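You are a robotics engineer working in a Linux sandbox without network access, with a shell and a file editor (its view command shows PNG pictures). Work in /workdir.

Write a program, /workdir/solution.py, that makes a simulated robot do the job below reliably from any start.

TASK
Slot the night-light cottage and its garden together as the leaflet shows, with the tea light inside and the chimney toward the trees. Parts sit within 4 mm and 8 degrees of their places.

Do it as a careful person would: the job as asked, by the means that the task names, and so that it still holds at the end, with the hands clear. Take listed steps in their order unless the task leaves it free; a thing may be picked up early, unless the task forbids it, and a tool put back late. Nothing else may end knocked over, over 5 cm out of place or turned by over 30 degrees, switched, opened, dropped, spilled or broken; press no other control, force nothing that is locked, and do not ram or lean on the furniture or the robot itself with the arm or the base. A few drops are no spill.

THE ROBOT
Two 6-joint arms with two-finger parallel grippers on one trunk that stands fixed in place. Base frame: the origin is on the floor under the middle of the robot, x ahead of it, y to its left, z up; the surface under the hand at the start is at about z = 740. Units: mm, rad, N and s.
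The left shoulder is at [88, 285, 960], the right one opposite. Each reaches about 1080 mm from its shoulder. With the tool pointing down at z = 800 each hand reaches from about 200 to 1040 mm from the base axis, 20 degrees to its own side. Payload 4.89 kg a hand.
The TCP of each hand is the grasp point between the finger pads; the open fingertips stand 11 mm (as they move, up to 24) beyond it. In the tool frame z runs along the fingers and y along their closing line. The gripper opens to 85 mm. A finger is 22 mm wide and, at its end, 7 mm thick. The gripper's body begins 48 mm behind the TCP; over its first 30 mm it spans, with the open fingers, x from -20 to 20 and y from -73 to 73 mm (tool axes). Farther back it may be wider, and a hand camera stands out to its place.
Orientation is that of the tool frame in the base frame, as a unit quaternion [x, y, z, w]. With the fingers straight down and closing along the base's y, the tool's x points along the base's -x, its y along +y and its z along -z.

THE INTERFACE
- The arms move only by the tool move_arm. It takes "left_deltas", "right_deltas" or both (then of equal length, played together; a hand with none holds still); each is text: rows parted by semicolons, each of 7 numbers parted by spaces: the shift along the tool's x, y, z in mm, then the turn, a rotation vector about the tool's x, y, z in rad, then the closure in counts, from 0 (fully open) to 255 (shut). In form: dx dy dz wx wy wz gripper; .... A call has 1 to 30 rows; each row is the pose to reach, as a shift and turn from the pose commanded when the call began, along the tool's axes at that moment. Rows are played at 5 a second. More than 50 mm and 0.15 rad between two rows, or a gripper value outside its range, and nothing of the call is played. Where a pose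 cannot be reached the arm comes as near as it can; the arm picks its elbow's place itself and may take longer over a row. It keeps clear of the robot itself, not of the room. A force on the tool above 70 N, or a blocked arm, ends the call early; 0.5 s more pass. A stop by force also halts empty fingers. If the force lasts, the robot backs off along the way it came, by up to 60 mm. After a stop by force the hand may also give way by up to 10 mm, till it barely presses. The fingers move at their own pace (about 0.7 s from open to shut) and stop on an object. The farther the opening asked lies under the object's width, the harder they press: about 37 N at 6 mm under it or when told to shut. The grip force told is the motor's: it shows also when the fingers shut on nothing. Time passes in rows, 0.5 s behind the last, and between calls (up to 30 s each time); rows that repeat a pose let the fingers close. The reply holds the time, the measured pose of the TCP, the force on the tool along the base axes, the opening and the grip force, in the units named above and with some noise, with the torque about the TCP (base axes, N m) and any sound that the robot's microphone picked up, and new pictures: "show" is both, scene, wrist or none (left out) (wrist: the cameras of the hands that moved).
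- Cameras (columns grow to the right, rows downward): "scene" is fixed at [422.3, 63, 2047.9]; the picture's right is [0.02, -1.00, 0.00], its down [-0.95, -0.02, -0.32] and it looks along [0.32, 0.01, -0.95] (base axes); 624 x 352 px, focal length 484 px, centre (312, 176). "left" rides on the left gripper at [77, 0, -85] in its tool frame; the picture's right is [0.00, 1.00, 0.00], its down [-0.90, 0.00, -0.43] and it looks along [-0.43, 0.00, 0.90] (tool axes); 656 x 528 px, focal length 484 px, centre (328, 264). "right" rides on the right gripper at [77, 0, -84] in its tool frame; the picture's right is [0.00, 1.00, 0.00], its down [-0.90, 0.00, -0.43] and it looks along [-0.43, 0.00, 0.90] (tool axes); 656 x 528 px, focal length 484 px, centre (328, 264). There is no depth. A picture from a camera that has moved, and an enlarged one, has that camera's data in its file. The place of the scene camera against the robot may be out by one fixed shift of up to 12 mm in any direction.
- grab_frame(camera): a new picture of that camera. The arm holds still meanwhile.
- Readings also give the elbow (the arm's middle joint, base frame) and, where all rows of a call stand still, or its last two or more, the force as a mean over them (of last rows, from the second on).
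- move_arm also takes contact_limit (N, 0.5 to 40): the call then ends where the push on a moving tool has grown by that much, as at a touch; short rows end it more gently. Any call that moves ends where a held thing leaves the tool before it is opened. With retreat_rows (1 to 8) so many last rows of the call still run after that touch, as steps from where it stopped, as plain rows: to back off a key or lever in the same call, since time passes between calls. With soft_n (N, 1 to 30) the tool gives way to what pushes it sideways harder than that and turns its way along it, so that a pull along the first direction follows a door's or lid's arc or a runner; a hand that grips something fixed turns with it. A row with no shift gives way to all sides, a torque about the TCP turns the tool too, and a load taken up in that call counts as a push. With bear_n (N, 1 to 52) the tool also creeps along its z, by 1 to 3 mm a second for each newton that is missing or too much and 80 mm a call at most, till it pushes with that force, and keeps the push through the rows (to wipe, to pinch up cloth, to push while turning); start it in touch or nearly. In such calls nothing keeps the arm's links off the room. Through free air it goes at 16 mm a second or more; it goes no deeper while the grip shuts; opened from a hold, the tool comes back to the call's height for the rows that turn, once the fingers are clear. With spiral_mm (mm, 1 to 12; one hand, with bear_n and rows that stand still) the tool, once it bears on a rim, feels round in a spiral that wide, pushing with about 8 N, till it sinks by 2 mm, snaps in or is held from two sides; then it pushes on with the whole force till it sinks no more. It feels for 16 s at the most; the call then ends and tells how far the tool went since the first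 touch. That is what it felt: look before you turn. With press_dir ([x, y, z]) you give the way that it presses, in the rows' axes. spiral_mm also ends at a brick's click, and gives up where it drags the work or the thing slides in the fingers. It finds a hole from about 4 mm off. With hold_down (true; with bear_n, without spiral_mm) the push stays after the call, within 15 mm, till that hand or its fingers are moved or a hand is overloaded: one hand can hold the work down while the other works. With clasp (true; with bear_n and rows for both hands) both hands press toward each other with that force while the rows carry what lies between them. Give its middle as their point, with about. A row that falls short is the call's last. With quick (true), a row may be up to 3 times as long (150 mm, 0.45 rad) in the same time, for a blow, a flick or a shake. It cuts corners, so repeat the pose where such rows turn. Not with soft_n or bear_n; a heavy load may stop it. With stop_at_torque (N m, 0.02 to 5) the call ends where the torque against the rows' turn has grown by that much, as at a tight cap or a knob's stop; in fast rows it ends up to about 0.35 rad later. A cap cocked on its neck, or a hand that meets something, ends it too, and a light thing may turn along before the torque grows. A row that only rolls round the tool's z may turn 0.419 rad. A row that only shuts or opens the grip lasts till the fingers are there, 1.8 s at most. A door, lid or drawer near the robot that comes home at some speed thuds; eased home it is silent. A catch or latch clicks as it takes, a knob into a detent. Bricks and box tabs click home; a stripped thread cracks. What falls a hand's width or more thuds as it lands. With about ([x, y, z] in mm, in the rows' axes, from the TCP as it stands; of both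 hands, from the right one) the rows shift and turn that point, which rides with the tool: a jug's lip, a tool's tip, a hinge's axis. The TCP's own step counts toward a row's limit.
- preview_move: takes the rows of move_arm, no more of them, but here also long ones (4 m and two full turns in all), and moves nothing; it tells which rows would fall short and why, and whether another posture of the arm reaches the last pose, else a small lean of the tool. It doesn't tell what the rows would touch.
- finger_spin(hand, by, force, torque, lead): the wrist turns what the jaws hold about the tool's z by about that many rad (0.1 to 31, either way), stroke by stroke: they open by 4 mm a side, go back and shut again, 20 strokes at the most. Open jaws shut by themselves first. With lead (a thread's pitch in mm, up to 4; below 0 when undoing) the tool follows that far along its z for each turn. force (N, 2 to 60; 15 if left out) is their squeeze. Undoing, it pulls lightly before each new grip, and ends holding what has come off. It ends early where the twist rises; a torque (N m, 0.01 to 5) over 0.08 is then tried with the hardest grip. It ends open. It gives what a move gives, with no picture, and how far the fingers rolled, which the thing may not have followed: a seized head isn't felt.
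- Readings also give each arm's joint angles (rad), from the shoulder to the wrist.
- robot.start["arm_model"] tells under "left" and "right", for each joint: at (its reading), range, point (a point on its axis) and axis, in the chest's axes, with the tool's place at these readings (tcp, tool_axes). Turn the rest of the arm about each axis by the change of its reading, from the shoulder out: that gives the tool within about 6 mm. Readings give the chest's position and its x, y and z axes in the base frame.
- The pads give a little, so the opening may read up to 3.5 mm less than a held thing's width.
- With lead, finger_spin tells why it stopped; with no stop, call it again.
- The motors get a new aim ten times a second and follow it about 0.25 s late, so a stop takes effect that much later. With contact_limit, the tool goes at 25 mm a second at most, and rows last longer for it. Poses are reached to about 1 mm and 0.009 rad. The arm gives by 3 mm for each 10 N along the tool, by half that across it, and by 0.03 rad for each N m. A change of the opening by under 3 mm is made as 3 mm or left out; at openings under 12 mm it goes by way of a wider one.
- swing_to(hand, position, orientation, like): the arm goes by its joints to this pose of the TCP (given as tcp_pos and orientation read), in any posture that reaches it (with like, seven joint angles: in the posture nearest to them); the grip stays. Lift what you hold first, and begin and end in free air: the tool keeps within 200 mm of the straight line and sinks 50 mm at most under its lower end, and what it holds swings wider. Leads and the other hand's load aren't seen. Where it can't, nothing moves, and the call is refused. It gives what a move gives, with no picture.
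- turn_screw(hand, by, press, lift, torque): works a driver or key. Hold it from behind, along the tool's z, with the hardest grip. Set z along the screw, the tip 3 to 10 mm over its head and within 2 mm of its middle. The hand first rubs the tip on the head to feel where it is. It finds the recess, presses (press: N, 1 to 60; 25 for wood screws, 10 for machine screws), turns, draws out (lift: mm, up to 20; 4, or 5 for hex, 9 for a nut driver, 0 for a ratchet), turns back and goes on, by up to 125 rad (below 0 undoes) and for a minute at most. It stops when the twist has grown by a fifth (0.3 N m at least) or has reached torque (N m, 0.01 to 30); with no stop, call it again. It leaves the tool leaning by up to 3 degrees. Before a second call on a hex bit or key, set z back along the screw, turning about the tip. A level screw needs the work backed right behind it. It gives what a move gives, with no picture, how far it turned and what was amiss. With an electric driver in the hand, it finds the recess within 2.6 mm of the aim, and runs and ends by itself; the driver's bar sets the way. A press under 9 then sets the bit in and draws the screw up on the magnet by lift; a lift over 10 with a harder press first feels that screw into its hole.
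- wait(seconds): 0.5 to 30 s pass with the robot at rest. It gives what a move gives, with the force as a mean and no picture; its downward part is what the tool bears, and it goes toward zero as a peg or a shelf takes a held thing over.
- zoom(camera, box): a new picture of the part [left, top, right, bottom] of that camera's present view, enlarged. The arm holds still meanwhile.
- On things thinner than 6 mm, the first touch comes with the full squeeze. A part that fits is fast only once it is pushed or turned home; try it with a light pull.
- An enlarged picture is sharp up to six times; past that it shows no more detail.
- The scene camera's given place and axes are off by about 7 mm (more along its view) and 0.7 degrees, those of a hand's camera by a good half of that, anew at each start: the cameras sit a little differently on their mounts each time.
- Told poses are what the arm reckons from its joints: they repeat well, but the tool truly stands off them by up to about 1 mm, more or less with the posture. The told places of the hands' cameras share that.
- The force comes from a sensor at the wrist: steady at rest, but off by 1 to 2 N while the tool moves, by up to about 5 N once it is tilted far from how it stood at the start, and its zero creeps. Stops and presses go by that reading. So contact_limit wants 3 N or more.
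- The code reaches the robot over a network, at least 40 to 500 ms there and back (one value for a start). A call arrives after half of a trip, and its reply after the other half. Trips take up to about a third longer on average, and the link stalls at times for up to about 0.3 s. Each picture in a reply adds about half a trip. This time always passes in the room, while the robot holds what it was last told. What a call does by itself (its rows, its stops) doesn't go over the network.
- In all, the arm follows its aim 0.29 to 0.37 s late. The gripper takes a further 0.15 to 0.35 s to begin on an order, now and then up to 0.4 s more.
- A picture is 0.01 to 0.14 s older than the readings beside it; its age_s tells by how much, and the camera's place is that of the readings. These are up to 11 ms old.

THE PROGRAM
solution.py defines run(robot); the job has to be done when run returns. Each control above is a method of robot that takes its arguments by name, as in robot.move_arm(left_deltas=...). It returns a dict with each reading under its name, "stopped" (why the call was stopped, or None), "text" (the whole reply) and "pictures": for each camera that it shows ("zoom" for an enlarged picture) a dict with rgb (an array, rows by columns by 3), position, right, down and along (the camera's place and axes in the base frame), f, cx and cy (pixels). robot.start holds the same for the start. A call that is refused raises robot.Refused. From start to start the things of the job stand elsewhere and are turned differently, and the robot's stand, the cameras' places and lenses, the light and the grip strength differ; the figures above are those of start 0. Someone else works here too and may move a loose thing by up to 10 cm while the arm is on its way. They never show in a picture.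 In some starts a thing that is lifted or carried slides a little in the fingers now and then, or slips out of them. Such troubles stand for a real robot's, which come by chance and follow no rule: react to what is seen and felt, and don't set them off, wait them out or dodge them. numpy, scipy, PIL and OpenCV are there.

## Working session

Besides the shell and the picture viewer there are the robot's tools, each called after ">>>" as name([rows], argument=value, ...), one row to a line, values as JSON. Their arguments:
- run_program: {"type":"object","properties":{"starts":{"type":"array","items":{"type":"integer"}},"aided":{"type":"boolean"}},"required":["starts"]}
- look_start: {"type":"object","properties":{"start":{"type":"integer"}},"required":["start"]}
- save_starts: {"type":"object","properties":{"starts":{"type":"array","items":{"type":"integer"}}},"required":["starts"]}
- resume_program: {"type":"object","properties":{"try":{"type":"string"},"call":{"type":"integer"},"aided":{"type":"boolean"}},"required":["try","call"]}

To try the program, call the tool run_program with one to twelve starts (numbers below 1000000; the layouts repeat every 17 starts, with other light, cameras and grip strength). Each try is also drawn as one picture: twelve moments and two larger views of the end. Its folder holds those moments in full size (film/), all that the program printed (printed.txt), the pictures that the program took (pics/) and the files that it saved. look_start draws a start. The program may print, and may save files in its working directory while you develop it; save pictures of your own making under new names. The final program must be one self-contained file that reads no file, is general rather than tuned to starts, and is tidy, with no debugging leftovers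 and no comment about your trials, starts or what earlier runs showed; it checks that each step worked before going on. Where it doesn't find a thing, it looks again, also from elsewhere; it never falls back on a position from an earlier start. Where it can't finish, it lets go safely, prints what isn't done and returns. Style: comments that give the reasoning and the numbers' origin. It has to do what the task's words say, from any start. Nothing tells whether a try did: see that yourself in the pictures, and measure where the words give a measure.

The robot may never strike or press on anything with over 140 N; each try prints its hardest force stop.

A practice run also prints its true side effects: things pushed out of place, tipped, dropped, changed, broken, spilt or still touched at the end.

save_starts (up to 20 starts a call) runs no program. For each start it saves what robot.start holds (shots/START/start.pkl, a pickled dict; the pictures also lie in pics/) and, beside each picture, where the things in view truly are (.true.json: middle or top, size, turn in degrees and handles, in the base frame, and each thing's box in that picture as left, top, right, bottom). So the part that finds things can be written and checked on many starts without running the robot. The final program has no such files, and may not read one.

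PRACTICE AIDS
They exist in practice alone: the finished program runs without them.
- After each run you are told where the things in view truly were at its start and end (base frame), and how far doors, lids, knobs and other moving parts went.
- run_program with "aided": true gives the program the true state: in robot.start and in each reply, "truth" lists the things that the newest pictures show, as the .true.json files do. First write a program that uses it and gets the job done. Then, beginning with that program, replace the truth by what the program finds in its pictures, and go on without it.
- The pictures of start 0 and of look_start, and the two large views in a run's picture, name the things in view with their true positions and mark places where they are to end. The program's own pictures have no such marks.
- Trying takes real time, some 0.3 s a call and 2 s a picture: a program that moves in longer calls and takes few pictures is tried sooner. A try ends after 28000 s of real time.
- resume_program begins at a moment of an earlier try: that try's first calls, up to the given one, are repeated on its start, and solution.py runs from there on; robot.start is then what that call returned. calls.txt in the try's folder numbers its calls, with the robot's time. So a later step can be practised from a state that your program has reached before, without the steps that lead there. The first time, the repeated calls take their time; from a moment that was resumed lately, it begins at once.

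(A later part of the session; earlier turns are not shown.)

```bash
cd /workdir; cat dev/src/a_head.py dev/src/c_vision.py; grep -n -i "toadstool" dev/src/b_shapes.py
```

```text
"""Slots the night-light cottage and its garden together, in the order of the leaflet.

The kit is known by its shapes. Every thing is found by fitting its shape to the hand cameras'
pictures, and is looked at again before it is gripped, while it is held and after it is let go.
Lengths are in mm; a pose is a 4 x 4 matrix in the robot's base frame.
"""
import contextlib
import functools
import itertools
import math

import cv2
import numpy as np
from numpy.linalg import inv, norm
from scipy.spatial import ConvexHull, cKDTree
from scipy.spatial.transform import Rotation

X, Y, Z = np.eye(3)
HANDS = ('left', 'right')
OTHER = {'left': 'right', 'right': 'left'}
TABLE = 740.0                            # the height of the table's top, from the robot's description


class Trouble(Exception):
    """A step did not work out; the caller looks again and tries anew."""


# ---------------------------------------------------------------- poses

def pose(p=(0, 0, 0), R=None):
    T = np.eye(4)
    T[:3, 3] = p
    if R is not None:
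        T[:3, :3] = R
    return T


def shift(x=0.0, y=0.0, z=0.0):
    return pose((x, y, z))


def turn(axis, degrees):
    return pose(R=cv2.Rodrigues(np.radians(degrees) * np.asarray(axis, float))[0])


def twist(xi):
    """The pose of a shift xi[:3] and a rotation vector xi[3:]."""
    return pose(xi[:3], cv2.Rodrigues(np.array(xi[3:], float))[0])


def untwist(T):
    return np.r_[T[:3, 3], Rotation.from_matrix(T[:3, :3]).as_rotvec()]


def apply(T, points):
    return np.asarray(points, float) @ T[:3, :3].T + T[:3, 3]


def moved(T, by):
    """T shifted along the base axes."""
    return pose(T[:3, 3] + by, T[:3, :3])


def unit(v):
    v = np.asarray(v, float)
    return v / np.maximum(norm(v, axis=-1, keepdims=True), 1e-9)


def angle(a, b):
    return np.degrees(np.arccos(np.clip(unit(a) @ unit(b), -1, 1)))


def gap(A, B):
    """Distance (mm) and angle (degrees) between two poses."""
    xi = untwist(inv(A) @ B)
    return norm(xi[:3]), np.degrees(norm(xi[3:]))


def yaw_of(T):
    return np.degrees(np.arctan2(T[1, 0], T[0, 0]))


def tool_pose(p, along, closing):
    """The tool at p, its fingers pointing 'along' and closing as nearly as can be along 'closing'."""
    z = unit(along)
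    x = unit(np.cross(closing, z))
    return pose(p, np.c_[x, np.cross(z, x), z])


def between(A, B, share):
    """The pose part of the way from A to B: a straight shift and an even turn."""
    return A @ twist(untwist(inv(A) @ B) * share)


# ---------------------------------------------------------------- pictures

TO_TONE = np.array([[1 / 3, 1, 0], [1 / 3, -1, -1], [1 / 3, 0, 1]], np.float32)
TONE_TABLE = np.array(list(TONES.values()), np.float32)


def tone_of(materials, facing):
    """The tone to expect on faces whose normals rise by 'facing'; the light comes from above."""
    upright, level = TONE_TABLE[materials, 0], TONE_TABLE[materials, 1]
    return upright + (level - upright) * np.clip(facing, 0, 1).astype(np.float32)[..., None]


def misfit(tones, wanted):
    """How ill tones match, from 0 to 1. Shadow darkens and gloss pales, so those two count for less."""
    bright, red, blue = np.moveaxis(tones - wanted, -1, 0)
    vivid = np.hypot(wanted[..., 1], wanted[..., 2]) + 1e-3
    grain = 0.025 + 0.04 * np.maximum(4.3 - tones[..., 0], 0)
    pale = (red * wanted[..., 1] + blue * wanted[..., 2]) / vivid / (grain + 0.1 * vivid)
    hue = (red * wanted[..., 2] - blue * wanted[..., 1]) / vivid / (grain + 0.03 * vivid)
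    square = np.maximum(bright * 5, bright * -2.5) ** 2 + pale ** 2 + hue ** 2
    return square / (square + 9)


class View:
    """One picture with its camera. 'fix' corrects the camera's told pose, which may still be 'slack' mm off."""

    def __init__(self, picture, fix=np.eye(4), cast=np.zeros(3), slack=0.0):
        axes = np.c_[picture['right'], picture['down'], picture['along']]
        self.told = pose(picture['position'], Rotation.from_matrix(axes).as_matrix())
        self.T = self.told @ fix
        self.f, self.centre = picture['f'], np.array([picture['cx'], picture['cy']])
        self.rgb, self.cast, self.slack = np.asarray(picture['rgb']), cast, slack
        self.hands = []                  # the grippers as they stood, for they hide things

    @property
    def size(self):
        return np.array(self.rgb.shape[1::-1])

    def project(self, points):
        """Pixel places (0 at the picture's rim) and depths."""
        p = (np.asarray(points) - self.T[:3, 3]) @ self.T[:3, :3]
        return p[..., :2] / np.maximum(p[..., 2:], 1) * self.f + self.centre, p[..., 2]

    def ray(self, pixel):
        d = (np.asarray(pixel, float) - self.centre) / self.f
        return unit(np.concatenate([d, np.ones_like(d[..., :1])], -1) @ self.T[:3, :3].T)

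    def on_level(self, pixel, z):
        d = self.ray(pixel)
        return self.T[:3, 3] + d * (z - self.T[2, 3]) / np.minimum(d[..., 2:], -0.05)

    def inside(self, pixels, rim=0):
        return np.all((pixels > rim) & (pixels < self.size - rim), axis=-1)

    def logs(self):
        """Logarithms of the colours, in which shade is a mere offset; 10 counts keep grain in the dark down."""
        return np.log(cv2.GaussianBlur(self.rgb.astype(np.float32), (0, 0), 0.8) + 10)

    def tones(self, logs):
        return logs @ TO_TONE - self.cast.astype(np.float32)


def sample(image, pixels):
    """The image's values at pixel places of shape (n, m, 2)."""
    return cv2.remap(image, (pixels - 0.5).astype(np.float32), None, cv2.INTER_LINEAR, borderMode=cv2.BORDER_REPLICATE)


def clip_near(loop):
    """The part of a loop (camera frame) that lies in front of the camera."""
    kept = []
    for a, b in zip(loop, np.roll(loop, -1, 0)):
        if a[2] >= 5:
            kept.append(a)
        if (a[2] >= 5) != (b[2] >= 5):
            kept.append(a + (b - a) * (5 - a[2]) / (b[2] - a[2]))
    return np.array(kept).reshape(-1, 3)


class Drawing:
    """What a view should show: for each pixel the thing, its face, its material and 1 / depth."""

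    def __init__(self, view, things):
        self.things = list(things) + view.hands
        width, height = view.size
        self.nearness = np.zeros((height, width), np.float32)
        code = np.zeros((height, width), np.int32)
        owners, faces, materials, facing = [-1], [-1], [MATERIAL['table']], [1]
        xs, ys = [((np.arange(n) + 0.5 - c) / view.f).astype(np.float32) for n, c in zip(view.size, view.centre)]
        for number, thing in enumerate(self.things):
            shape, T = thing.shape, inv(view.T) @ thing.T
            corners, normals = apply(T, shape.corners), shape.normals @ T[:3, :3].T
            pixels = corners[:, :2] / np.maximum(corners[:, 2:], 5) * view.f + view.centre - 0.5
            cut = corners[:, 2].min() < 5
            if corners[:, 2].max() < 5 or not cut and (np.any(pixels.max(0) < 0) or np.any(pixels.min(0) > view.size)):
                continue
            fixed = np.round(np.clip(pixels, -2e4, 2e4) * 16).astype(np.int32)
            offsets = np.sum(normals * apply(T, shape.anchors), axis=1)
            for i in np.flatnonzero(offsets < -1e-3):
                loops = [fixed[a:b] for a, b in shape.spans[i]]
                if cut:
                    loops = [clip_near(corners[a:b]) for a, b in shape.spans[i]]
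                    if len(loops[0]) < 3:
                        continue
                    loops = [np.clip(p[:, :2] / p[:, 2:] * view.f + view.centre - 0.5, -2e4, 2e4) for p in loops if len(p)]
                    loops = [np.round(p * 16).astype(np.int32) for p in loops]
                x, y, w, h = cv2.boundingRect(loops[0])
                x0, y0 = max(x >> 4, 0), max(y >> 4, 0)
                x1, y1 = min((x + w >> 4) + 2, width), min((y + h >> 4) + 2, height)
                if x0 >= x1 or y0 >= y1:
                    continue
                mask = np.zeros((y1 - y0, x1 - x0), np.uint8)
                cv2.fillPoly(mask, [p - (x0 * 16, y0 * 16) for p in loops], 1, shift=4)
                a, b, c = (normals[i] / offsets[i]).astype(np.float32)
                near = a * xs[x0:x1] + (b * ys[y0:y1, None] + c)
                # Beyond its rim, the plane of a face seen edge-on would run far toward the camera.
                first, last = shape.spans[i][0]
                np.minimum(near, 1 / max(corners[first:last, 2].min(), 5), out=near)
                wins = (mask > 0) & (near > self.nearness[y0:y1, x0:x1])
                self.nearness[y0:y1, x0:x1][wins] = near[wins]
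                code[y0:y1, x0:x1][wins] = len(owners)
                owners.append(number)
                faces.append(i)
                materials.append(shape.materials[i])
                facing.append(thing.T[2, :3] @ shape.normals[i])
        self.code, self.owners, self.faces, self.materials = code, np.array(owners), np.array(faces), np.array(materials)
        self.tones = tone_of(self.materials, np.array(facing))

    def at(self, pixels):
        """Face codes and depths at pixel places."""
        x = np.clip(pixels[..., 0].astype(int), 0, self.code.shape[1] - 1)
        y = np.clip(pixels[..., 1].astype(int), 0, self.code.shape[0] - 1)
        return self.code[y, x], 1 / np.maximum(self.nearness[y, x], 1e-6)


class Outline:
    """The points of a thing's edges that a view should show, and where the picture has them."""
    SIDE = 4                             # pixels on each side of an edge whose colours are compared

    def __init__(self, view, drawing, thing):
        self.view, self.thing, shape = view, thing, thing.shape
        points, tangents, left, right, lengths = shape.edges
        eye = apply(inv(thing.T), view.T[:3, 3])
        front = np.sum(shape.normals * (eye - shape.anchors), axis=1) > 0
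        smooth = np.sum(shape.normals[left] * shape.normals[right], axis=1) > np.cos(np.radians(50))
        smooth &= (shape.materials[left] == shape.materials[right]) & (left != right)
        keep = np.flatnonzero((front[left] | front[right]) & ~(smooth & front[left] & front[right]))
        pixels, depths = view.project(apply(thing.T, points[keep]))
        step = view.project(apply(thing.T, points[keep] + 0.1 * tangents[keep]))[0] - pixels
        normals = unit(step[:, ::-1] * [-1, 1])
        codes, behind = drawing.at(pixels[:, None] + np.arange(-self.SIDE, self.SIDE + 1)[:, None] * normals[:, None])
        owners, faces = drawing.owners[codes], drawing.faces[codes]
        own = owners == drawing.things.index(thing)
        close = slice(self.SIDE - 2, self.SIDE + 3)
        adjoins = own & ((faces == left[keep, None]) | (faces == right[keep, None]))
        adjoins |= own & smooth[keep, None] & (np.abs(behind - depths[:, None]) < 6)
        hidden = (behind < depths[:, None] - 4) & ~own
        seen = (adjoins[:, close].any(1) & ~hidden[:, close].any(1) & (codes[:, self.SIDE - 2] != codes[:, self.SIDE + 2])
                & ~(drawing.materials[codes] == MATERIAL['other']).any(1) & view.inside(pixels, 4) & (depths > 20))
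        self.points, self.normals, self.tones = points[keep][seen], normals[seen], drawing.tones[codes[seen]]
        self.pixels, self.scale = pixels[seen], view.f / depths[seen]
        # An edge seen end-on, or a short one, counts for less.
        self.lengths = (lengths[keep] * norm(step, axis=1) * 10 * depths / view.f)[seen]

    def search(self, reach):
        """Finds each edge within 'reach' mm across itself: where the colour steps, between the expected colours."""
        if not len(self.points):
            self.found, self.quality = self.pixels, np.zeros(0)
            return self
        radius = np.clip(reach * self.scale, 2, 40)
        most, side = int(np.ceil(radius.max())) + 1, self.SIDE
        offsets = np.arange(-most - side, most + side + 1)
        line = self.pixels[:, None] + offsets[:, None] * self.normals[:, None]
        along = self.normals[:, None, ::-1] * [-1, 1]
        logs = sum(sample(self.view.logs, line + k * along) for k in (-1.2, 0, 1.2)) / 3
        # The place of an edge is taken in plain counts: logarithms would pull it toward the dark side.
        plain = np.exp(logs)
        slope = norm(plain[:, side + 1:1 - side] - plain[:, side - 1:-side - 1], axis=2)
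        contrast = norm(logs[:, side + 2:2 - side] - logs[:, side - 2:-side - 2], axis=2)
        tones, shifts = self.view.tones(logs), np.arange(2 * most + 1)
        wrong = sum(misfit(tones[:, shifts + k], self.tones[:, k, None]) for k in side + np.array([-4, -2, 2, 4])) / 4
        peak = np.zeros(slope.shape, bool)
        peak[:, 1:-1] = (slope[:, 1:-1] >= slope[:, :-2]) & (slope[:, 1:-1] > slope[:, 2:])
        away = np.abs(shifts - most) / radius[:, None]
        merit = np.where(peak & (away <= 1), np.minimum(contrast / 0.35, 1) - 1.5 * wrong - 0.25 * away ** 2, -9)
        best, rows = np.clip(merit.argmax(1), 1, 2 * most - 1), np.arange(len(logs))
        a, b, c = slope[rows, best - 1], slope[rows, best], slope[rows, best + 1]
        fine = np.clip((a - c) / np.minimum(2 * (a - 2 * b + c), -1e-6), -0.5, 0.5)
        self.found = self.pixels + (best - most + fine)[:, None] * self.normals
        self.quality = np.where(merit[rows, best] > -8, np.clip((contrast[rows, best] - 0.05) / 0.2, 0, 1)
                                * np.clip(1.9 - 2 * wrong[rows, best], 0.05, 1), 0)
        return self

    def errors(self):
        """How far each edge point is off (mm), its place, and the error's gradient by that place."""
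        world = apply(self.thing.T, self.points)
        pixels, depths = self.view.project(world)
        slant = np.sum(self.normals * (pixels - self.view.centre), axis=1) / self.view.f
        gradient = np.c_[self.normals, -slant] @ self.view.T[:3, :3].T
        return np.sum((pixels - self.found) * self.normals, axis=1) * depths / self.view.f, world, gradient

    def support(self):
        """The length of edge (mm) that the picture bears out, and the length that it should show."""
        near = np.abs(self.errors()[0]) < 0.5 + 1 / self.scale
        return np.array([np.sum(self.lengths * near * self.quality), np.sum(self.lengths)])


class Freedom:
    """A small unknown motion shared by some things or views, each with the frame that it is told in."""

    def __init__(self, members, mm, degrees):
        self.members = {id(body): (body, frame) for body, frame in members}
        self.spread = np.maximum(np.r_[np.ones(3) * mm, np.radians(np.ones(3) * degrees)], 1e-7)
        self.value = np.zeros(6)

    def move(self, xi):
        self.value += xi
        for key, (body, frame) in self.members.items():
            body.T = frame @ twist(xi) @ inv(frame) @ body.T
            self.members[key] = body, frame @ twist(xi)


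def sliding(things, mm=10, degrees=10, rise=0.0):
    """The freedom of things that lie on a level surface and move as one."""
    return Freedom([(thing, pose(things[0].middle)) for thing in things], (mm, mm, rise), (0, 0, degrees))


def floating(thing, mm=10, degrees=10):
    """The freedom of a thing that may lie any way; a round thing's spin can't be seen."""
    return Freedom([(thing, thing.T @ pose(thing.shape.middle))], mm, (degrees, degrees, degrees * (thing.kind not in ROUND)))


def fit(views, scene, targets, freedoms, reaches=(4, 2, 0.8)):
    """Moves the freedoms until the targets' edges lie on the pictures' edges.

    Returns for each target the share of its edges that the pictures bear out, and their length.
    """
    loose = [(view, view.T) for view in views if view.slack]
    freedoms = freedoms + [Freedom([(view, T)], view.slack, view.slack / 8) for view, T in loose]
    for reach in reaches:
        outlines = []
        for view in views:
            drawing = Drawing(view, scene)
            outlines += [Outline(view, drawing, thing).search(reach) for thing in targets if thing in drawing.things]
        for tolerance in reach * np.array([1, 0.6, 0.4, 0.3]) if freedoms else ():
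            H = np.diag(np.concatenate([freedom.spread ** -2.0 for freedom in freedoms]))
            g = H @ np.concatenate([freedom.value for freedom in freedoms])
            for outline in outlines:
                errors, world, gradient = outline.errors()
                J = np.zeros((len(errors), len(g)))
                for (k, freedom), (body, sign) in itertools.product(enumerate(freedoms), [(outline.thing, 1), (outline.view, -1)]):
                    if id(body) in freedom.members:
                        frame = freedom.members[id(body)][1]
                        J[:, 6 * k:6 * k + 3] += sign * gradient @ frame[:3, :3]
                        J[:, 6 * k + 3:6 * k + 6] += sign * np.cross(world - frame[:3, 3], gradient) @ frame[:3, :3]
                # Each 3 mm of edge is good to about half a pixel, and the shapes to 0.2 mm.
                noise = np.hypot(0.2, 0.5 / outline.scale)
                weights = outline.quality * outline.lengths / 3 / noise ** 2
                weights = weights / (1 + (errors / np.maximum(tolerance, noise)) ** 2) ** 2
                H += J.T @ (J * weights[:, None])
                g += J.T @ (errors * weights)
            for freedom, step in zip(freedoms, np.linalg.solve(H, -g).reshape(-1, 6)):
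                freedom.move(step)
    sums = [sum((o.support() for o in outlines if o.thing is thing), np.zeros(2)) for thing in targets]
    for view, T in loose:
        view.T = T
    return [(good / max(total, 1e-6), total) for good, total in sums]

163:TOADSTOOLS = [(-102.0, -36.0), (26.0, -34.0)]
234:def toadstool_shape():
243:    holes = [rectangle(*slot, 2.7) for slot in slots + garden] + [circle(*p, 4.2, 12) for p in TOADSTOOLS]
248:    spared = [rectangle(u, v, half + 0.7, 3.4) for u, v, half in garden] + [circle(*p, 4.9, 12) for p in TOADSTOOLS]
272:    'leaflet': leaflet_shape(), 'tea light': light_shape(), 'roof': roof_shape(), 'chimney': chimney_shape(), 'toadstool': toadstool_shape(),
278:ROUND = ('tea light', 'toadstool')
```

```bash
cd /workdir; cat dev/dv.py; ls runs/014_start22 runs/014_start17; cat dev/mock.py
```

```text
import sys,glob,pickle,json,time,numpy as np
from PIL import Image
np.set_printoptions(precision=2,suppress=True,linewidth=200)
for f in sorted(glob.glob('/workdir/dev/src/*.py')): exec(compile(open(f).read(),f,'exec'),globals())
def load(f): return pickle.load(open(f,'rb'))
def toolT(rd,h): return pose(rd[h+'_tcp_pos'],Rotation.from_quat(rd[h+'_orientation']).as_matrix())
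def overlay(view,scene,targets=None,k=1,box=None):
    d=Drawing(view,scene); im=cv2.resize(view.rgb,None,fx=k,fy=k,interpolation=cv2.INTER_CUBIC)
    for t in (targets or d.things):
        if t not in d.things: continue
        o=Outline(view,d,t).search(1.0); e=o.errors()[0]
        for p,q,ee,sc in zip(o.pixels,o.quality,e,o.scale):
            cv2.circle(im,tuple(int(round((v*k-.5)*16)) for v in p),14,(0,255,255) if q>.4 and abs(ee)<.5+1/sc else (255,0,255),-1,cv2.LINE_AA,4)
    if box is not None: im=im[int(box[1]*k):int(box[3]*k),int(box[0]*k):int(box[2]*k)]
    return im
def sheet(ims,cols,W,out='/workdir/dev/a.png'):
    ims=[cv2.resize(i,(W,int(i.shape[0]*W/i.shape[1])),interpolation=cv2.INTER_AREA) for i in ims]; H=max(i.shape[0] for i in ims)
    M=np.zeros((H*((len(ims)+cols-1)//cols),W*cols,3),'u1')
    for k,i in enumerate(ims): M[k//cols*H:k//cols*H+i.shape[0],k%cols*W:k%cols*W+W]=i
    Image.fromarray(M).save(out)
_a=np.radians(25.5); NM=np.array([[0,1,0],[-np.cos(_a),0,-np.sin(_a)],[-np.sin(_a),0,np.cos(_a)]]).T
def _nocolour():
    globals()['colour_costs']=lambda l:np.zeros(l.shape[:-1]+(len(MATERIALS),),'f4')
def mkview(f,h,fix=np.eye(4)):
    p,rd,_=load(f); v=View(p,fix); v.tool=pose(rd[h+'_tcp_pos'],v.told[:3,:3]@NM.T)
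    v.hands=[Thing('hand',v.tool,gripper_shape(round(rd[h+'_opening'],1),True))]; return v
D6=np.array([1,1,1,57.3,57.3,57.3])
def views_of(out):
    vs=[]
    for tag,h,p,rd in out:
        v=View(p); v.tag=tag; v.hand=h; v.tool=pose(rd[h+'_tcp_pos'],v.told[:3,:3]@CAMERA[:3,:3].T)
        v.hands=[Thing('hand',v.tool,gripper_shape(round(max(0,rd[h+'_opening']),1),True)),Thing('hand',toolT(rd,OTHER[h]),gripper_shape(round(max(0,rd[OTHER[h]+'_opening']),1),False))]
        vs.append(v)
    return vs
DATA=['../runs/012_start3']+sorted(glob.glob('../runs/013_start*'))
KIND={'cottage garden base':'base','battery tea light':'tea light','cottage door wall':'door wall','cottage window wall':'window wall','pink cottage gable':'gable','red cottage roof':'roof','grey chimney':'chimney','green tree stem':'green stem','green tree crown':'green crown','teal tree stem':'teal stem','teal tree crown':'teal crown','white picket fence':'fence','red toadstool':'toadstool'}
def from_truth(truth):
    ts=[]
    for t in truth:
        k=KIND[t['name']]; T=pose(t['centre'])@turn(Z,t['yaw'])@pose(-SHAPES[k].middle); th=Thing(k,T); th.tilt=t['tilt']; ts.append(th)
    return ts
def show(v,scene,k=1): return overlay(v,scene,None,k)
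def dataset(d,cal='cal1.pkl'):
    out,truth,sc=load(d+'/data.pkl'); vs=views_of(out); things=from_truth(truth); fixes,things[0].T=load('/workdir/dev/'+cal)[d]
    for v in vs: v.T=v.told@fixes[v.hand]
    for r,k in (('wall rack','door wall'),('tree rack','green stem')):
        t=[t for t in things if t.kind==k][0]; _,x,y=[e for e in RACKS[r] if e[0]==k][0]
        T=t.T@shift(-x,-y,0); T[2,3]=740; things.append(Thing(r,T))
    for t in things:
        if any(t.kind==e[0] for r in RACKS.values() for e in r): t.T[2,3]=744.5
    return vs,things
def crop(v,t,scene,W=380,m=1.25):
    c,z=v.project(t.middle); r=t.shape.radius*v.f/z*m
    if not v.inside(c,r*.6): return None
    k=W/2/r; M=np.array([[k,0,W/2-k*c[0]+k/2-.5],[0,k,W/2-k*c[1]+k/2-.5]]); im=cv2.warpAffine(v.rgb,M,(W,W),flags=cv2.INTER_CUBIC)
    o=Outline(v,Drawing(v,scene),t).search(1.0); e=o.errors()[0]
    for p,q,ee,sc in zip(o.pixels,o.quality,e,o.scale):
        cv2.circle(im,tuple(int(round((x-.5)*16)) for x in (p-c)*k+W/2),16,(0,255,255) if q>.4 and abs(ee)<.5+1/sc else (255,0,255),-1,cv2.LINE_AA,4)
    return im
def nocolour(): pass
def cast_of(vs,base):
    r=[]
    for v in vs:
        D=Drawing(v,[base]); m=D.materials[D.code]==MATERIAL['lawn']; r.append((v.logs[m]@TO_TONE)[::7])
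    return np.median(np.vstack(r),0)-TONES['lawn'][1]
def found(d):
    vs,_=dataset(d); known=[Thing(k,T) for k,T in load('found_%s.pkl'%d[-2:])]
    for h in HANDS:
        c=cast_of([v for v in vs if v.hand==h and v.tag=='cal'],known[0])
        for v in vs:
            if v.hand==h: v.cast=c
    return vs,known
runs/014_start17:
calls.txt
end_0548.pkl
film
film.png
find_0235.pkl
log.txt
pics
printed.txt
solution.py
step_0033.pkl
step_0063.pkl
step_0089.pkl
step_0116.pkl
step_0142.pkl
step_0168.pkl
step_0200.pkl
step_0250.pkl
step_0276.pkl
step_0303.pkl
step_0329.pkl
step_0356.pkl
step_0386.pkl
step_0414.pkl
step_0440.pkl
step_0466.pkl
step_0509.pkl
trouble_0216.pkl
trouble_0235.pkl
trouble_0479.pkl
weak_0052.pkl
world_0033.pkl

runs/014_start22:
calls.txt
end_0542.pkl
film
film.png
log.txt
pics
printed.txt
solution.py
step_0050.pkl
step_0083.pkl
step_0111.pkl
step_0138.pkl
step_0164.pkl
step_0190.pkl
step_0220.pkl
step_0250.pkl
step_0276.pkl
step_0302.pkl
step_0328.pkl
step_0355.pkl
step_0385.pkl
step_0415.pkl
step_0441.pkl
step_0467.pkl
step_0506.pkl
step_0522.pkl
trouble_0533.pkl
trouble_0542.pkl
world_0050.pkl
from dv import *
class Mock:
    class Refused(Exception): pass
    def __init__(s,poses,seed=0,drops=(),moves=()):
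        s.rng=np.random.default_rng(seed); s.start=load('/workdir/shots/0/start.pkl'); s.W=Scene()
        for t,(k,T) in zip(s.W.things,poses):
            t.T=pose(T[:3,3],Rotation.from_matrix(T[:3,:3]).as_matrix())
            if t.state=='lost': t.state='resting'
        for t in s.W.things:
            if t.kind not in FIXTURES and t.on is None and ground(t.middle[None],[s.W.base])[0]>TABLE: t.on=s.W.base
        s.arms={h:Arm(s.start,h) for h in HANDS}; s.cmd={h:toolT(s.start,h) for h in HANDS}; s.T=dict(s.cmd); s.op={h:85.1 for h in HANDS}; s.cnt={h:0 for h in HANDS}
        s.fix={h:twist(s.rng.normal(size=6)*[2.3,2.3,3.5,.004,.004,.004]) for h in HANDS}; s.held={}; s.places=leaflet_steps(); s.calls=s.pics=s.picks=0; s.drops=set(drops); s.hits=set(); s.fall=None; s.t=0; s.moves=dict(moves)
    def reply(s,stopped=None):
        r={'stopped':stopped,'text':'','time_s':s.t}
        for h in HANDS: r.update({h+'_tcp_pos':list(s.T[h][:3,3]),h+'_orientation':list(Rotation.from_matrix(s.T[h][:3,:3]).as_quat()),h+'_opening':s.op[h],h+'_wrist_force':[0,0,0]})
        return r
    def near_place(s,t):
        for p in s.places:
            if p.kind==t.kind:
                N=s.W.base.T@p.T; T=min((t.T@a for a in alike(t.kind)),key=lambda T:gap(T,N)[1]); e=apply(inv(N),T[:3,3]); a=angle(T[:3,2],Z) if t.kind in ROUND else gap(T,N)[1]
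                if norm(e[:2])<5 and a<6 and e[2]<p.depth+.01: return p,N,e
    def settle(s,t,scatter=0):
        n=not scatter and s.near_place(t)
        if n and n[2][2]<3: t.T=n[1]; t.state='slotted'; t.on=s.W.base; return
        for k in range(200):
            R=t.T[:3,:3]; d,c=t.shape.rests
            if scatter or t.kind in TOPS: down=d[s.rng.choice(len(d),p=c/c.sum())]; R=inv(tool_pose(0,-down,s.rng.normal(size=3)))[:3,:3]; R=turn(Z,s.rng.uniform(0,360))[:3,:3]@R
            else:
                dn=d[c>0]@R.T; dn=dn[dn[:,2].argmin()]; R=turn(unit(np.cross(dn,-Z)),angle(dn,-Z))[:3,:3]@R
            m=t.middle+np.r_[s.rng.normal(size=2)*(scatter+k),0]; T=pose(m,R)@pose(-t.shape.middle); g=ground(m[None],s.W.known(t))[0]
            T=moved(T,Z*(g-apply(T,t.shape.corners)[:,2].min())); cl=apply(T,t.shape.cloud)
            if (ground(cl,s.W.known(t))==g).all() and cl[:,0].min()>605 and Room([o.cloud for o in s.W.known(t) if o.kind not in BOARDS],0).balls(cl)>2: break
        t.T=T; t.state='resting'; t.on=([b for b in s.W.things if b.kind in BOARDS and ground(m[None],[b])[0]>TABLE]+[None])[0]
        if scatter: print('   MOCK fell',t.kind,m.round(),'tilt %d'%angle(T[:3,2],Z),t.on and t.on.kind)
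    def grip(s,h,cnt):
        want=np.interp(cnt,COUNTS[::-1],OPENINGS[::-1]); s.cnt[h]=cnt
        if h in s.held and want>s.op[h]:
            t=s.held.pop(h)[0]
            if not s.held: s.settle(t); s.fall=None
        elif h in s.held: return
        elif want<s.op[h]:
            for t in s.W.things:
                if t.kind in FIXTURES: continue
                p=apply(inv(s.T[h]),t.cloud); p=p[(abs(p[:,0])<11)&(abs(p[:,1])<s.op[h]/2+.5)&(p[:,2]>-15)]
                p=p[p[:,2]<fingertip(min(np.ptp(p[:,1]),85))] if len(p) else p
                if len(p)>2 and np.ptp(p[:,1])>want:
                    s.op[h]=np.ptp(p[:,1])-.2; t.T=moved(t.T,-s.T[h][:3,1]*(p[:,1].max()+p[:,1].min())/2); t.state='held'; t.on=None
                    s.held[h]=t,inv(s.T[h])@t.T; s.picks+=1
                    if s.picks in s.drops: s.fall=s.rng.integers(6,22)
                    return
        s.op[h]=want
    def place(s,h,T):
        for _ in range(3):
            k=s.arms[h].stretch(T[:3,3],T[:3,2])
            if k<0: T=moved(T,k*unit(T[:3,3]-s.arms[h].shoulder))
        s.T[h]=T
        if h in s.held: s.held[h][0].T=T@s.held[h][1]
    def touching(s,h):
        if h not in s.held:
            tip=apply(s.T[h],[[0,0,fingertip(s.op[h])]]); return s.op[h]<1 and tip[0,2]<ground(tip,s.W.things)[0]
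        t=s.held[h][0]; n=s.near_place(t)
        if n: return n[2][2]<0 or norm(n[2][:2])>.9 and n[2][2]>n[0].depth-1
        return (t.cloud[:,2]<ground(t.cloud,s.W.things)-.01).any()
    def move_arm(s,left_deltas=None,right_deltas=None,contact_limit=None,bear_n=None,spiral_mm=None,press_dir=None):
        h='left' if left_deltas else 'right'; rows=np.array([r.split() for r in (left_deltas or right_deltas).split(';')],float); s.calls+=1; s.t+=len(rows)*.2+.8
        Ts=[s.cmd[h]]+[s.cmd[h]@twist(r[:6]) for r in rows]
        if len(rows)>30 or any(g[0]>50 or g[1]>8.59 for g in map(gap,Ts,Ts[1:])): raise s.Refused('rows')
        if rows[0,6]!=s.cnt[h]: s.grip(h,rows[0,6])
        if spiral_mm:
            n=s.near_place(s.held[h][0])
            if n and norm(n[2][:2])<4: s.place(h,moved(s.T[h],-n[1][:3,:3]@n[2]))
            s.cmd[h]=s.T[h]; return s.reply('sank')
        if bear_n:
            tip=apply(s.T[h],[[0,0,24]]); by=(Ts[-1]-Ts[0])[:3,3]
            for b in s.W.things:
                if b.kind in BOARDS and ground(tip,[b])[0]>TABLE:
                    for t in [b]+[t for t in s.W.things if t.on is b]: t.T=moved(t.T,by*.97)
                    print('   MOCK drag',b.kind,by.round())
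            s.place(h,Ts[-1]); s.cmd[h]=s.T[h]; return s.reply()
        if not np.abs(rows[:,:6]).any(): return s.reply()
        load_=[t for t,_ in s.held.values()]; rooms=[(t,Room([t.cloud])) for t in s.W.things if t not in load_ and norm(t.middle-Ts[-1][:3,3])<t.shape.radius+500]
        noise=twist(s.rng.normal(size=6)*[.3,.3,.3,.002,.002,.002])
        for A,B in zip(Ts,Ts[1:]):
            for f in np.linspace(0,1,12 if contact_limit else 2)[1:]:
                s.place(h,between(A,B,f)@noise)
                if contact_limit and s.touching(h): s.cmd[h]=s.T[h]; return s.reply('touch')
            if s.arms[h].spare(B)==-100: s.hits.add('awkward')
            for t,r in rooms:
                if norm(t.middle-B[:3,3])<t.shape.radius+130 and min(r.gripper(s.T[h],s.op[h],1))<-.8 and (t.kind,s.picks) not in s.hits: s.hits.add((t.kind,s.picks)); print('   MOCK HIT',h,t.kind,np.round(r.gripper(s.T[h],s.op[h],1),1))
            if between_arms(s.arms,s.T)<0: s.hits.add('arms:'+'/'.join(f.name for f in __import__('traceback').extract_stack()[-7:-4]))
            if h in s.held and s.fall is not None and len(s.held)==1:
                s.fall-=1
                if s.fall<0: s.settle(s.held.pop(h)[0],25); s.op[h]=np.interp(s.cnt[h],COUNTS[::-1],OPENINGS[::-1]); s.fall=None; s.cmd[h]=s.T[h]; return s.reply('left the tool')
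        s.cmd[h]=Ts[-1]; return s.reply()
    def zoom(s,camera,box,key='zoom'):
        L=s.start['pictures'][camera]; k=656/(box[2]-box[0]); C=s.T[camera]@CAMERA; s.pics+=1
        p=dict(rgb=np.zeros((528,656,3),'u1'),position=C[:3,3],right=C[:3,0],down=C[:3,1],along=C[:3,2],f=L['f']*k,cx=(L['cx']-box[0])*k,cy=(L['cy']-box[1])*k)
        v=View(p,s.fix[camera]); v.hands=[Thing('hand',s.T[h],gripper_shape(round(s.op[h],1),h==camera)) for h in HANDS]
        D=Drawing(v,s.W.things); tones=D.tones.copy()
        for i in range(1,len(tones)): th=D.things[D.owners[i]]; tones[i,0]+=.15*(th.T[:3,:3]@th.shape.normals[D.faces[i]])@(-.6,.8,0)
        im=cv2.GaussianBlur((np.exp(tones@inv(TO_TONE))-10).astype('f4')[D.code],(0,0),.8)
        p['rgb']=np.clip(im+s.rng.normal(size=im.shape)*2,0,255).astype('u1'); return {'pictures':{key:p}}
    def grab_frame(s,camera): return s.zoom(camera,(0,0,656,528),camera)
def mock_run(poses,seed=0,drops=(),tag=''):
    m=Mock(poses,seed,drops); t0=time.time(); log=[]
    def wrap(name,f):
        old=getattr(Job,name)
        def g(self,*a,**k): log.append(f(self,*a)); return old(self,*a,**k)
        setattr(Job,name,g); return name,old
    olds=[wrap('take',lambda j,p,pl,v:'%s%s%d'%(p.kind[:2]+p.kind[-1],pl[1][0].upper(),pl[0])),wrap('hand_over',lambda *a:'HO'),wrap('set_down',lambda *a:'SD'),wrap('drag',lambda j,b,by:'DR'),wrap('hunt',lambda j,t:'hunt:'+t.kind)]
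    try: run(m)
    finally:
        for n,o in olds: setattr(Job,n,o)
        print(tag,' '.join(log),'| in',len(m.W.group(m.W.base))-1,m.hits or '','calls %d pics %d sim %ds cpu %ds'%(m.calls,m.pics,m.t,time.time()-t0),flush=True)
if __name__=='__main__':
    for a in sys.argv[1:]:
        a,*dr=a.split(','); mock_run(load('found_%s.pkl'%a),int(a)+sum(map(int,dr)),map(int,dr),a)
```

```bash
cd /workdir; cat dev/src/b_shapes.py | sed -n 1,348p; ls runs/014_start22/pics | tail -n 40 | head -n 30
```

```text
# ---------------------------------------------------------------- shapes

# Each material's tone on an upright face and on a level one, as the cameras show it on average.
# A tone is the mean logarithm of the counts, then log(red / green) and log(blue / green).
TONES = {
    'table': ((4.3, 0.29, -0.35), (4.78, 0.26, -0.32)), 'rack': ((4.4, 0.35, -0.43), (5.1, 0.24, -0.35)),
    'lawn': ((4.7, -0.12, -0.4), (5.2, -0.12, -0.37)), 'ply': ((4.8, 0.17, -0.32), (5.35, 0.11, -0.25)),
    'cut': ((3.85, 0.3, -0.24), (4.44, 0.27, -0.18)), 'cream': ((4.89, 0.14, -0.23), (5.4, 0.07, -0.14)),
    'pane': ((4.55, 0.25, -0.72), (5.1, 0.18, -0.7)), 'pink': ((4.67, 0.36, -0.08), (5.22, 0.28, -0.03)),
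    'tile': ((4.05, 0.86, -0.22), (4.75, 0.75, -0.14)), 'green': ((4.33, -0.24, -0.54), (4.8, -0.28, -0.48)),
    'teal': ((4.42, -0.52, -0.11), (4.9, -0.56, -0.05)), 'picket': ((5.05, 0.11, -0.14), (5.5, 0.02, -0.05)),
    'stone': ((4.47, 0.07, -0.09), (5.08, 0.02, -0.03)), 'pot': ((4.59, 0.49, -0.36), (5.03, 0.42, -0.34)),
    'cap': ((4.3, 1.05, -0.24), (4.85, 0.88, -0.13)), 'stalk': ((4.5, 0.2, -0.29), (5.3, 0.09, -0.18)),
    'wax': ((5.0, 0.05, -0.15), (5.5, 0.0, -0.04)), 'flame': ((4.95, 0.26, -0.72), (5.2, 0.2, -0.6)),
    'paper': ((5.1, 0.05, -0.1), (5.5, 0.02, -0.06)), 'pad': ((3.8, 0.13, -0.18), (4.1, 0.1, -0.12)),
    'other': ((3.7, 0.14, -0.16), (4.0, 0.1, -0.12)),
}
MATERIAL = {name: i for i, name in enumerate(TONES)}
STANDING = pose(R=np.c_[X, Z, -Y])     # an outline's (x, y) become a standing plate's (x, z)
END_ON = pose(R=np.c_[Y, Z, X])        # an outline's (x, y) become the (y, z) of a cross section


def loop_area(loop):
    """The vector normal to a flat loop whose length is the loop's area."""
    return np.cross(loop, np.roll(loop, -1, 0)).sum(0) / 2


def wound(outline, sense=1):
    """The outline running anticlockwise, or for sense -1 clockwise."""
    flat = np.c_[np.asarray(outline, float), np.zeros(len(outline))]
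    return flat if loop_area(flat)[2] * sense > 0 else flat[::-1]


def mirrored(half):
    """A whole outline from the points of its right half."""
    return list(half) + [(-x, y) for x, y in half[::-1] if x > 0]


def rectangle(x, y, half_x, half_y, radius=0):
    arc = np.radians([0, 30, 60, 90] if radius else [0])
    return [(x + sx * (half_x - radius) + radius * np.cos(a + k * np.pi / 2),
             y + sy * (half_y - radius) + radius * np.sin(a + k * np.pi / 2))
            for k, (sx, sy) in enumerate([(1, 1), (-1, 1), (-1, -1), (1, -1)]) for a in arc]


def circle(x, y, radius, corners=20):
    return [(x + radius * np.cos(a), y + radius * np.sin(a)) for a in np.arange(corners) * 2 * np.pi / corners]


class Shape:
    """Flat faces with a material each; the cameras are matched to the edges between them."""

    def __init__(self):
        self.faces, self.materials, self.painted = [], [], []

    def face(self, loops, material, painted=False):
        self.faces.append([np.asarray(loop, float) for loop in loops])
        self.materials.append(MATERIAL[material])
        self.painted.append(painted)

    def paint(self, outline, height, material, frame=np.eye(4), holes=(), sense=1):
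        """A patch of colour on a face."""
        loops = [wound(outline, sense)] + [wound(hole, -sense) for hole in holes]
        self.face([apply(frame, loop + [0, 0, height]) for loop in loops], material, True)
        return self

    def prism(self, outline, low, high, face, rim, frame=np.eye(4), holes=()):
        loops = [wound(outline)] + [wound(hole, -1) for hole in holes]
        top = [apply(frame, loop + [0, 0, high]) for loop in loops]
        bottom = [apply(frame, loop + [0, 0, low]) for loop in loops]
        self.face(top, face)
        self.face([loop[::-1] for loop in bottom], face)
        for t, b in zip(top, bottom):
            for i in range(len(t)):
                self.face([[b[i - 1], b[i], t[i], t[i - 1]]], rim)
        return self

    def lathe(self, profile, material, corners=20):
        """A round body from its (radius, height) points, bottom first."""
        rings = [np.c_[circle(0, 0, r, corners), np.full(corners, h)] for r, h in profile]
        self.face([rings[0][::-1]], material)
        self.face([rings[-1]], material)
        for b, t in zip(rings, rings[1:]):
            for i in range(corners):
                self.face([[b[i - 1], b[i], t[i], t[i - 1]]], material)
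        return self

    def done(self):
        self.materials, self.painted = np.array(self.materials), np.array(self.painted)
        self.normals = unit([loop_area(loops[0]) for loops in self.faces])
        self.anchors = np.array([loops[0].mean(0) for loops in self.faces])
        self.corners = np.vstack([loop for loops in self.faces for loop in loops])
        ends = np.cumsum([0] + [len(loop) for loops in self.faces for loop in loops])
        spans = iter(zip(ends, ends[1:]))
        self.spans = [[next(spans) for _ in loops] for loops in self.faces]
        self.low, self.high = self.corners.min(0), self.corners.max(0)
        self.middle = (self.low + self.high) / 2
        self.radius = norm(self.corners - self.middle, axis=1).max()
        return self

    def edges(self):
        """Points along all edges: place, direction, the faces on both sides, and the length each stands for."""
        shared = {}
        for i, loops in enumerate(self.faces):
            for loop in loops:
                for a, b in zip(loop, np.roll(loop, -1, 0)):
                    key = frozenset((tuple(np.round(a, 2)), tuple(np.round(b, 2))))
                    shared.setdefault(key, [a, b]).append(i)
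        spacing, rows = np.clip(self.radius / 20, 1.2, 4), []
        for a, b, *sides in shared.values():
            length = norm(b - a)
            n = max(1, round(length / spacing))
            rows += [np.r_[a + (b - a) * (k + 0.5) / n, unit(b - a), sides[0], sides[-1], length / n] for k in range(n)]
        rows = np.array(rows)
        return rows[:, :3], rows[:, 3:6], rows[:, 6].astype(int), rows[:, 7].astype(int), rows[:, 8]

    def skin(self):
        """Points strewn over all faces, with the face that each lies on."""
        spacing, points, owners = np.clip(self.radius / 12, 2, 5), [], []
        for i, loops in enumerate(self.faces):
            frame = tool_pose(self.anchors[i], self.normals[i], loops[0][1] - loops[0][0])
            flat = [apply(inv(frame), loop)[:, :2].astype(np.float32) for loop in loops]
            low, size = flat[0].min(0), np.ptp(flat[0], axis=0)
            counts = np.maximum(1, np.round(size / spacing)).astype(int)
            for cell in itertools.product(*map(range, counts)):
                p = tuple(map(float, low + (np.array(cell) + 0.5) / counts * size))
                inside = [cv2.pointPolygonTest(loop, p, False) > 0 for loop in flat]
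                if inside[0] and not any(inside[1:]):
                    points.append(apply(frame, p + (0,)))
                    owners.append(i)
        return np.array(points), np.array(owners)

    def rests(self):
        """The directions that can point down when it lies on a level top, and how likely each is."""
        hull, centre = ConvexHull(self.corners), self.skin[0].mean(0)
        normals, heights = hull.equations[:, :3], -hull.equations @ np.r_[centre, 1]
        steady = np.all(heights[:, None] * normals @ normals.T <= heights + 0.01, axis=1)
        chances = norm([loop_area(self.corners[s]) for s in hull.simplices], axis=1) / heights ** 2 * steady
        return normals, chances / chances.sum()

    def cloud(self):
        """Points that stand for the whole body where it must not be hit."""
        points = np.vstack([self.corners, self.edges[0], self.skin[0]])
        return points[np.unique(np.round(points / 2), axis=0, return_index=True)[1]]


# The kit, measured in enlarged pictures against its catalogue sizes. All plates are 5 thick and
# stand in their own (x, z) plane, lowest edge at z = 0. Tabs are 10.5 long, slots 5.4 wide.
PLY = 5.0
TAB = 10.5
BASE_TOP = 16.0
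RECESS_DEPTH = 6.0
COTTAGE = (-45.0, 26.0)                  # the cottage's middle on the base; x runs toward the trees
GABLE_X = 44.0                           # the gables stand this far from that middle
WALL_Y = 28.0                            # and the walls this far
TREES = {'teal': (76.0, -20.0), 'green': (74.0, 38.0)}
FENCES = [(-86.0, -64.0), (-4.0, -64.0), (76.0, -64.0)]
TOADSTOOLS = [(-102.0, -36.0), (26.0, -34.0)]
ROOF_RISE = 44.1                         # the eaves' lower edge over the base
NOTCH_X = 26.0                           # the chimney's notch in the ridge
RACK_TOP, RACK_FLOOR = 15.0, 4.5
RACKS = {'wall rack': [('door wall', 0, -60), ('window wall', 0, -20), ('gable', 0, 20), ('gable', 0, 60)],
         'tree rack': [('fence', -45, -60), ('fence', 45, -60), ('fence', 0, -20), ('teal crown', -42, 20),
                       ('teal stem', 42, 20), ('green stem', -42, 60), ('green crown', 42, 60)]}


def plate(outline, material, holes=(), panes=()):
    shape = Shape().prism(outline, -PLY / 2, PLY / 2, material, 'cut', STANDING, holes)
    for x, z in panes:
        for dx, dz, side in itertools.product((-4.6, 4.6), (-5.0, 5.0), (1, -1)):
            shape.paint(rectangle(x + dx, z + dz, 3.4, 4.0), side * 2.55, 'pane', STANDING, sense=side)
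    return shape.done()


def tab(x, half):
    """A tab's points from left to right, with its chamfers."""
    return [(x - half, TAB), (x - half, 1.8), (x - half + 1.8, 0), (x + half - 1.8, 0), (x + half, 1.8), (x + half, TAB)]


def wall_shape(foot, panes):
    upper = [(56, TAB), (56, 66.5), (48.9, 66.5), (46.7, 63.3), (46.7, 38.5), (41.3, 38.5), (41.3, 63.3), (39.1, 66.5)]
    return plate(mirrored(foot + upper), 'cream', panes=[(x, 41.6) for x in panes])


def gable_shape():
    half = [(23, 0), (25.3, 3.4), (25.3, 28), (30.7, 28), (30.7, 3.4), (33, 0), (40, 0), (40, 49.4), (0, 83)]
    return plate(mirrored(half), 'pink', panes=[(0, 28.5)])


def stem_shape(material, half_width, height, half_top):
    top, floor = TAB + height, TAB + height / 2
    return plate(mirrored(tab(0, 11)[3:] + [(half_width, TAB), (half_width, TAB + 2.7), (half_top, top), (5.2, top),
                                            (3.2, top - 3), (3.2, floor)]), material)


def crown_shape(material, half_width, height, slot):
    half = [(3.2, slot), (3.2, 3), (5.2, 0), (half_width, 0), (half_width, 2.7), (1.9, height)]
    return plate(mirrored(half), material)


def fence_shape():
    half = tab(0, 20)[3:] + [(30, TAB)]
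    for x in (26.3, 15.78, 5.26):
        half += [(x + 3.7, 32.7), (x, 36.5), (x - 3.7, 32.7), (x - 3.7, 28.7)] + [(x - 6.82, 28.7)] * (x > 6)
    return plate(mirrored(half), 'picket', [rectangle(10.52 * k, 20.5, 1.56, 4) for k in range(-2, 3)])


def roof_shape():
    shape = Shape().prism(mirrored([(0, 38.9), (46.3, 0), (49, 0), (49, 4.3), (0, 45.4)]), -62, 62, 'tile', 'tile', END_ON)
    a, b = NOTCH_X - 9.3, NOTCH_X + 9.3
    ridge = [(-53, 43.3), (53, 43.3), (53, 61), (b + 1.2, 61), (b, 59), (b, 54.7), (a, 54.7), (a, 59), (a - 1.2, 61), (-53, 61)]
    shape.prism(ridge, -PLY / 2, PLY / 2, 'tile', 'cut', STANDING)
    for x in (-38, 38):
        shape.prism([(-15.5, 25.9), (15.5, 25.9), (0, 38.9)], x - 2.5, x + 2.5, 'rack', 'cut', END_ON)
    return shape.done()


def chimney_shape():
    fork = mirrored([(2.8, 15), (2.8, 3.8), (7.5, 0), (10, 0), (10, 36)])
    shape = Shape().prism(fork, -9, 9, 'stone', 'stone', END_ON)
    return shape.lathe([(5, 36), (4.4, 42.5), (5.2, 44)], 'pot', 12).done()


def light_shape():
    shape = Shape().lathe([(18.4, 0), (19, 0.8), (18.9, 16.6)], 'wax', 28)
    return shape.lathe([(2.8, 16.6), (4.5, 22), (3, 29), (0.7, 34)], 'flame', 10).done()


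def toadstool_shape():
    shape = Shape().lathe([(3.2, 0), (4, 1), (4, 21.5)], 'stalk', 14)
    return shape.lathe([(10.5, 21.5), (11, 22), (11, 26), (9.8, 29.8), (6.6, 32.8), (2, 34.2)], 'cap').done()


def base_shape():
    x, y = COTTAGE
    slots = [(x, y + WALL_Y, 30.2), (x - 26, y - WALL_Y, 11.2), (x + 26, y - WALL_Y, 11.2)]
    garden = [(*p, 11.2) for p in TREES.values()] + [(*p, 20.2) for p in FENCES]
    holes = [rectangle(*slot, 2.7) for slot in slots + garden] + [circle(*p, 4.2, 12) for p in TOADSTOOLS]
    shape = Shape().prism(rectangle(0, 0, 122, 80, 6), 0, BASE_TOP, 'ply', 'cut', holes=holes + [circle(x, y, 19.5, 28)])
    shape.paint(circle(x, y, 19.5, 28), BASE_TOP - RECESS_DEPTH, 'ply')
    bare = [(-53, -77), (-53, -5.2), (-92, -5.2), (-92, 57.2), (2, 57.2), (2, -5.2), (-37, -5.2), (-37, -77)]
    lawn = rectangle(0, 0, 119, 77, 4)
    spared = [rectangle(u, v, half + 0.7, 3.4) for u, v, half in garden] + [circle(*p, 4.9, 12) for p in TOADSTOOLS]
    return shape.paint(lawn[:12] + bare + lawn[12:], BASE_TOP + 0.02, 'lawn', holes=spared).done()


def rack_shape(half_x, half_slot):
    slots = [rectangle(0, y, half_slot, 3) for y in (-60, -20, 20, 60)]
    return Shape().prism(rectangle(0, 0, half_x, 78, 4), 0, RACK_TOP, 'rack', 'rack', holes=slots).done()


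def tray_shape():
    holes = [circle(x, -22, 4.5, 12) for x in (-30, 30)]
    return Shape().prism(rectangle(0, 0, 84, 42, 3), 0, 15, 'rack', 'rack', holes=holes).done()


def leaflet_shape():
    """An A3 sheet that stands like a tent, leaning back by 28 degrees; its lower edge lies along y."""
    shape = Shape().prism([(0, 0), (175, 0), (139, 262)], -210, 210, 'other', 'other', STANDING)
    shape.materials[2] = MATERIAL['paper']
    return shape.done()


ARCH = [(9 * np.cos(a), 37.5 + 9 * np.sin(a)) for a in np.radians([90, 67, 45, 22, 0])]
SHAPES = {
    'base': base_shape(), 'wall rack': rack_shape(68, 63.5), 'tree rack': rack_shape(84, 79), 'tray': tray_shape(),
    'leaflet': leaflet_shape(), 'tea light': light_shape(), 'roof': roof_shape(), 'chimney': chimney_shape(), 'toadstool': toadstool_shape(),
    'door wall': wall_shape([(0, 46.5)] + ARCH[1:] + [(9, TAB)] + tab(26, 11), (-26, 26)),
    'window wall': wall_shape(tab(0, 30)[3:], (-25, 0, 25)), 'gable': gable_shape(), 'fence': fence_shape(),
    'teal stem': stem_shape('teal', 21, 44, 9.2), 'green stem': stem_shape('green', 25, 62, 9.4),
    'teal crown': crown_shape('teal', 21, 70, 22.6), 'green crown': crown_shape('green', 25, 90, 31.6),
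}
ROUND = ('tea light', 'toadstool')


class Thing:
    """A shape at a pose. It is 'slotted' in or 'resting' on the board 'on' (None: the table), 'leaning', 'held' or 'lost'."""

    def __init__(self, kind, T, shape=None, state='resting', on=None):
        self.kind, self.T, self.shape, self.state, self.on = kind, T, shape or SHAPES[kind], state, on

    @property
    def middle(self):
        return apply(self.T, self.shape.middle)

    @property
    def cloud(self):
        return apply(self.T, self.shape.cloud)


# ---------------------------------------------------------------- the gripper's shape

def fingertip(opening):
    """How far the fingertips stand beyond the TCP: they swing on 57 mm links."""
    return np.sqrt(57.15 ** 2 - (opening / 2 - 5.5) ** 2) - 32.6


@functools.lru_cache(maxsize=None)
def gripper_boxes(opening):
    """The gripper as boxes (pose, half sizes) in the tool frame; the two pads come first, the camera last."""
    a, t = opening / 2, fingertip(opening)
    swing = np.arcsin((a - 5.5) / 57.15) - np.radians(33.7)
    knuckle = (30.6 + 31.8 * np.cos(swing), -83.1 - 31.8 * np.sin(swing))
    # Each link: its two ends in (y, z), half its thickness and half its width along x.
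    links = [((a + 3.25, t), (a + 3.25, t - 37.5), 3.25, 11), ((a + 10.3, t - 7), (a + 10.3, t - 40), 4, 8),
             ((a + 1, t - 46), (a + 31, t - 50), 7.5, 14), ((a + 25.7, t - 51), knuckle, 8, 14),
             ((a + 7.8, t - 40), (12.7, -76.6), 6.5, 19.5), ((30.6, -83.1), knuckle, 9, 9)]
    boxes = []
    for (p, q, thick, wide), side in itertools.product(links, (1, -1)):
        p, q = np.array([0, side * p[0], p[1]]), np.array([0, side * q[0], q[1]])
        boxes.append((tool_pose((p + q) / 2, q - p, np.cross(q - p, X)), (wide, thick, norm(q - p) / 2)))
    # Palm (two boxes), body, wrist, the box opposite the camera, the camera's bracket, the camera.
    for x, z, half in [(0, -59, (20, 32, 11)), (0, -82, (24, 43, 13)), (0, -126, (38, 38, 34)), (0, -225, (45, 45, 65)),
                       (-42, -101, (14, 16, 20)), (50, -114, (20, 7, 14)), (77, -101, (19, 15, 19))]:
        boxes.append((shift(x, 0, z), half))
    return np.array([box[0] for box in boxes]), np.array([box[1] for box in boxes], float)


@functools.lru_cache(maxsize=None)
def gripper_shape(opening, own_view):
    """The gripper as a camera sees it; its own camera sees only fingers and palm."""
    shape = Shape()
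    frames, halves = gripper_boxes(opening)
    for frame, half in list(zip(frames, halves))[2:14 if own_view else None]:
        shape.prism(rectangle(0, 0, half[0] + 1, half[1] + 1), -half[2] - 1, half[2] + 1, 'other', 'other', frame)
    t = fingertip(opening)
    pad = [(11, t - 37.5), (-11, t - 37.5)] + rectangle(0, t - 10, 11, 10, 5)[7::-1]
    for side in (1, -1):
        ends = sorted((side * opening / 2, side * (opening / 2 + 6.5)))
        shape.prism(pad, *ends, 'pad', 'pad', STANDING)
    return shape.done()



@functools.lru_cache(maxsize=None)
def gripper_cloud(opening):
    """Points on the gripper's skin, in the tool frame."""
    points = []
    for frame, half in zip(*gripper_boxes(opening)):
        spacing = 4 if half.min() < 10 else 10
        grid = np.array(list(itertools.product(*[np.linspace(-h, h, int(2 * h / spacing) + 2) for h in half])))
        points.append(apply(frame, grid[np.any(np.abs(grid) == half, axis=1)]))
    return np.vstack(points)
537_zoom.json
537_zoom.png
544_right.json
544_right.png
545_zoom.json
545_zoom.png
549_right.json
549_right.png
551_right.json
551_right.png
555_left.json
555_left.png
558_right.json
558_right.png
561_zoom.json
561_zoom.png
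563_zoom.json
563_zoom.png
566_right.json
566_right.png
569_right.json
569_right.png
572_left.json
572_left.png
575_right.json
575_right.png
577_zoom.json
577_zoom.png
579_zoom.json
579_zoom.png
```

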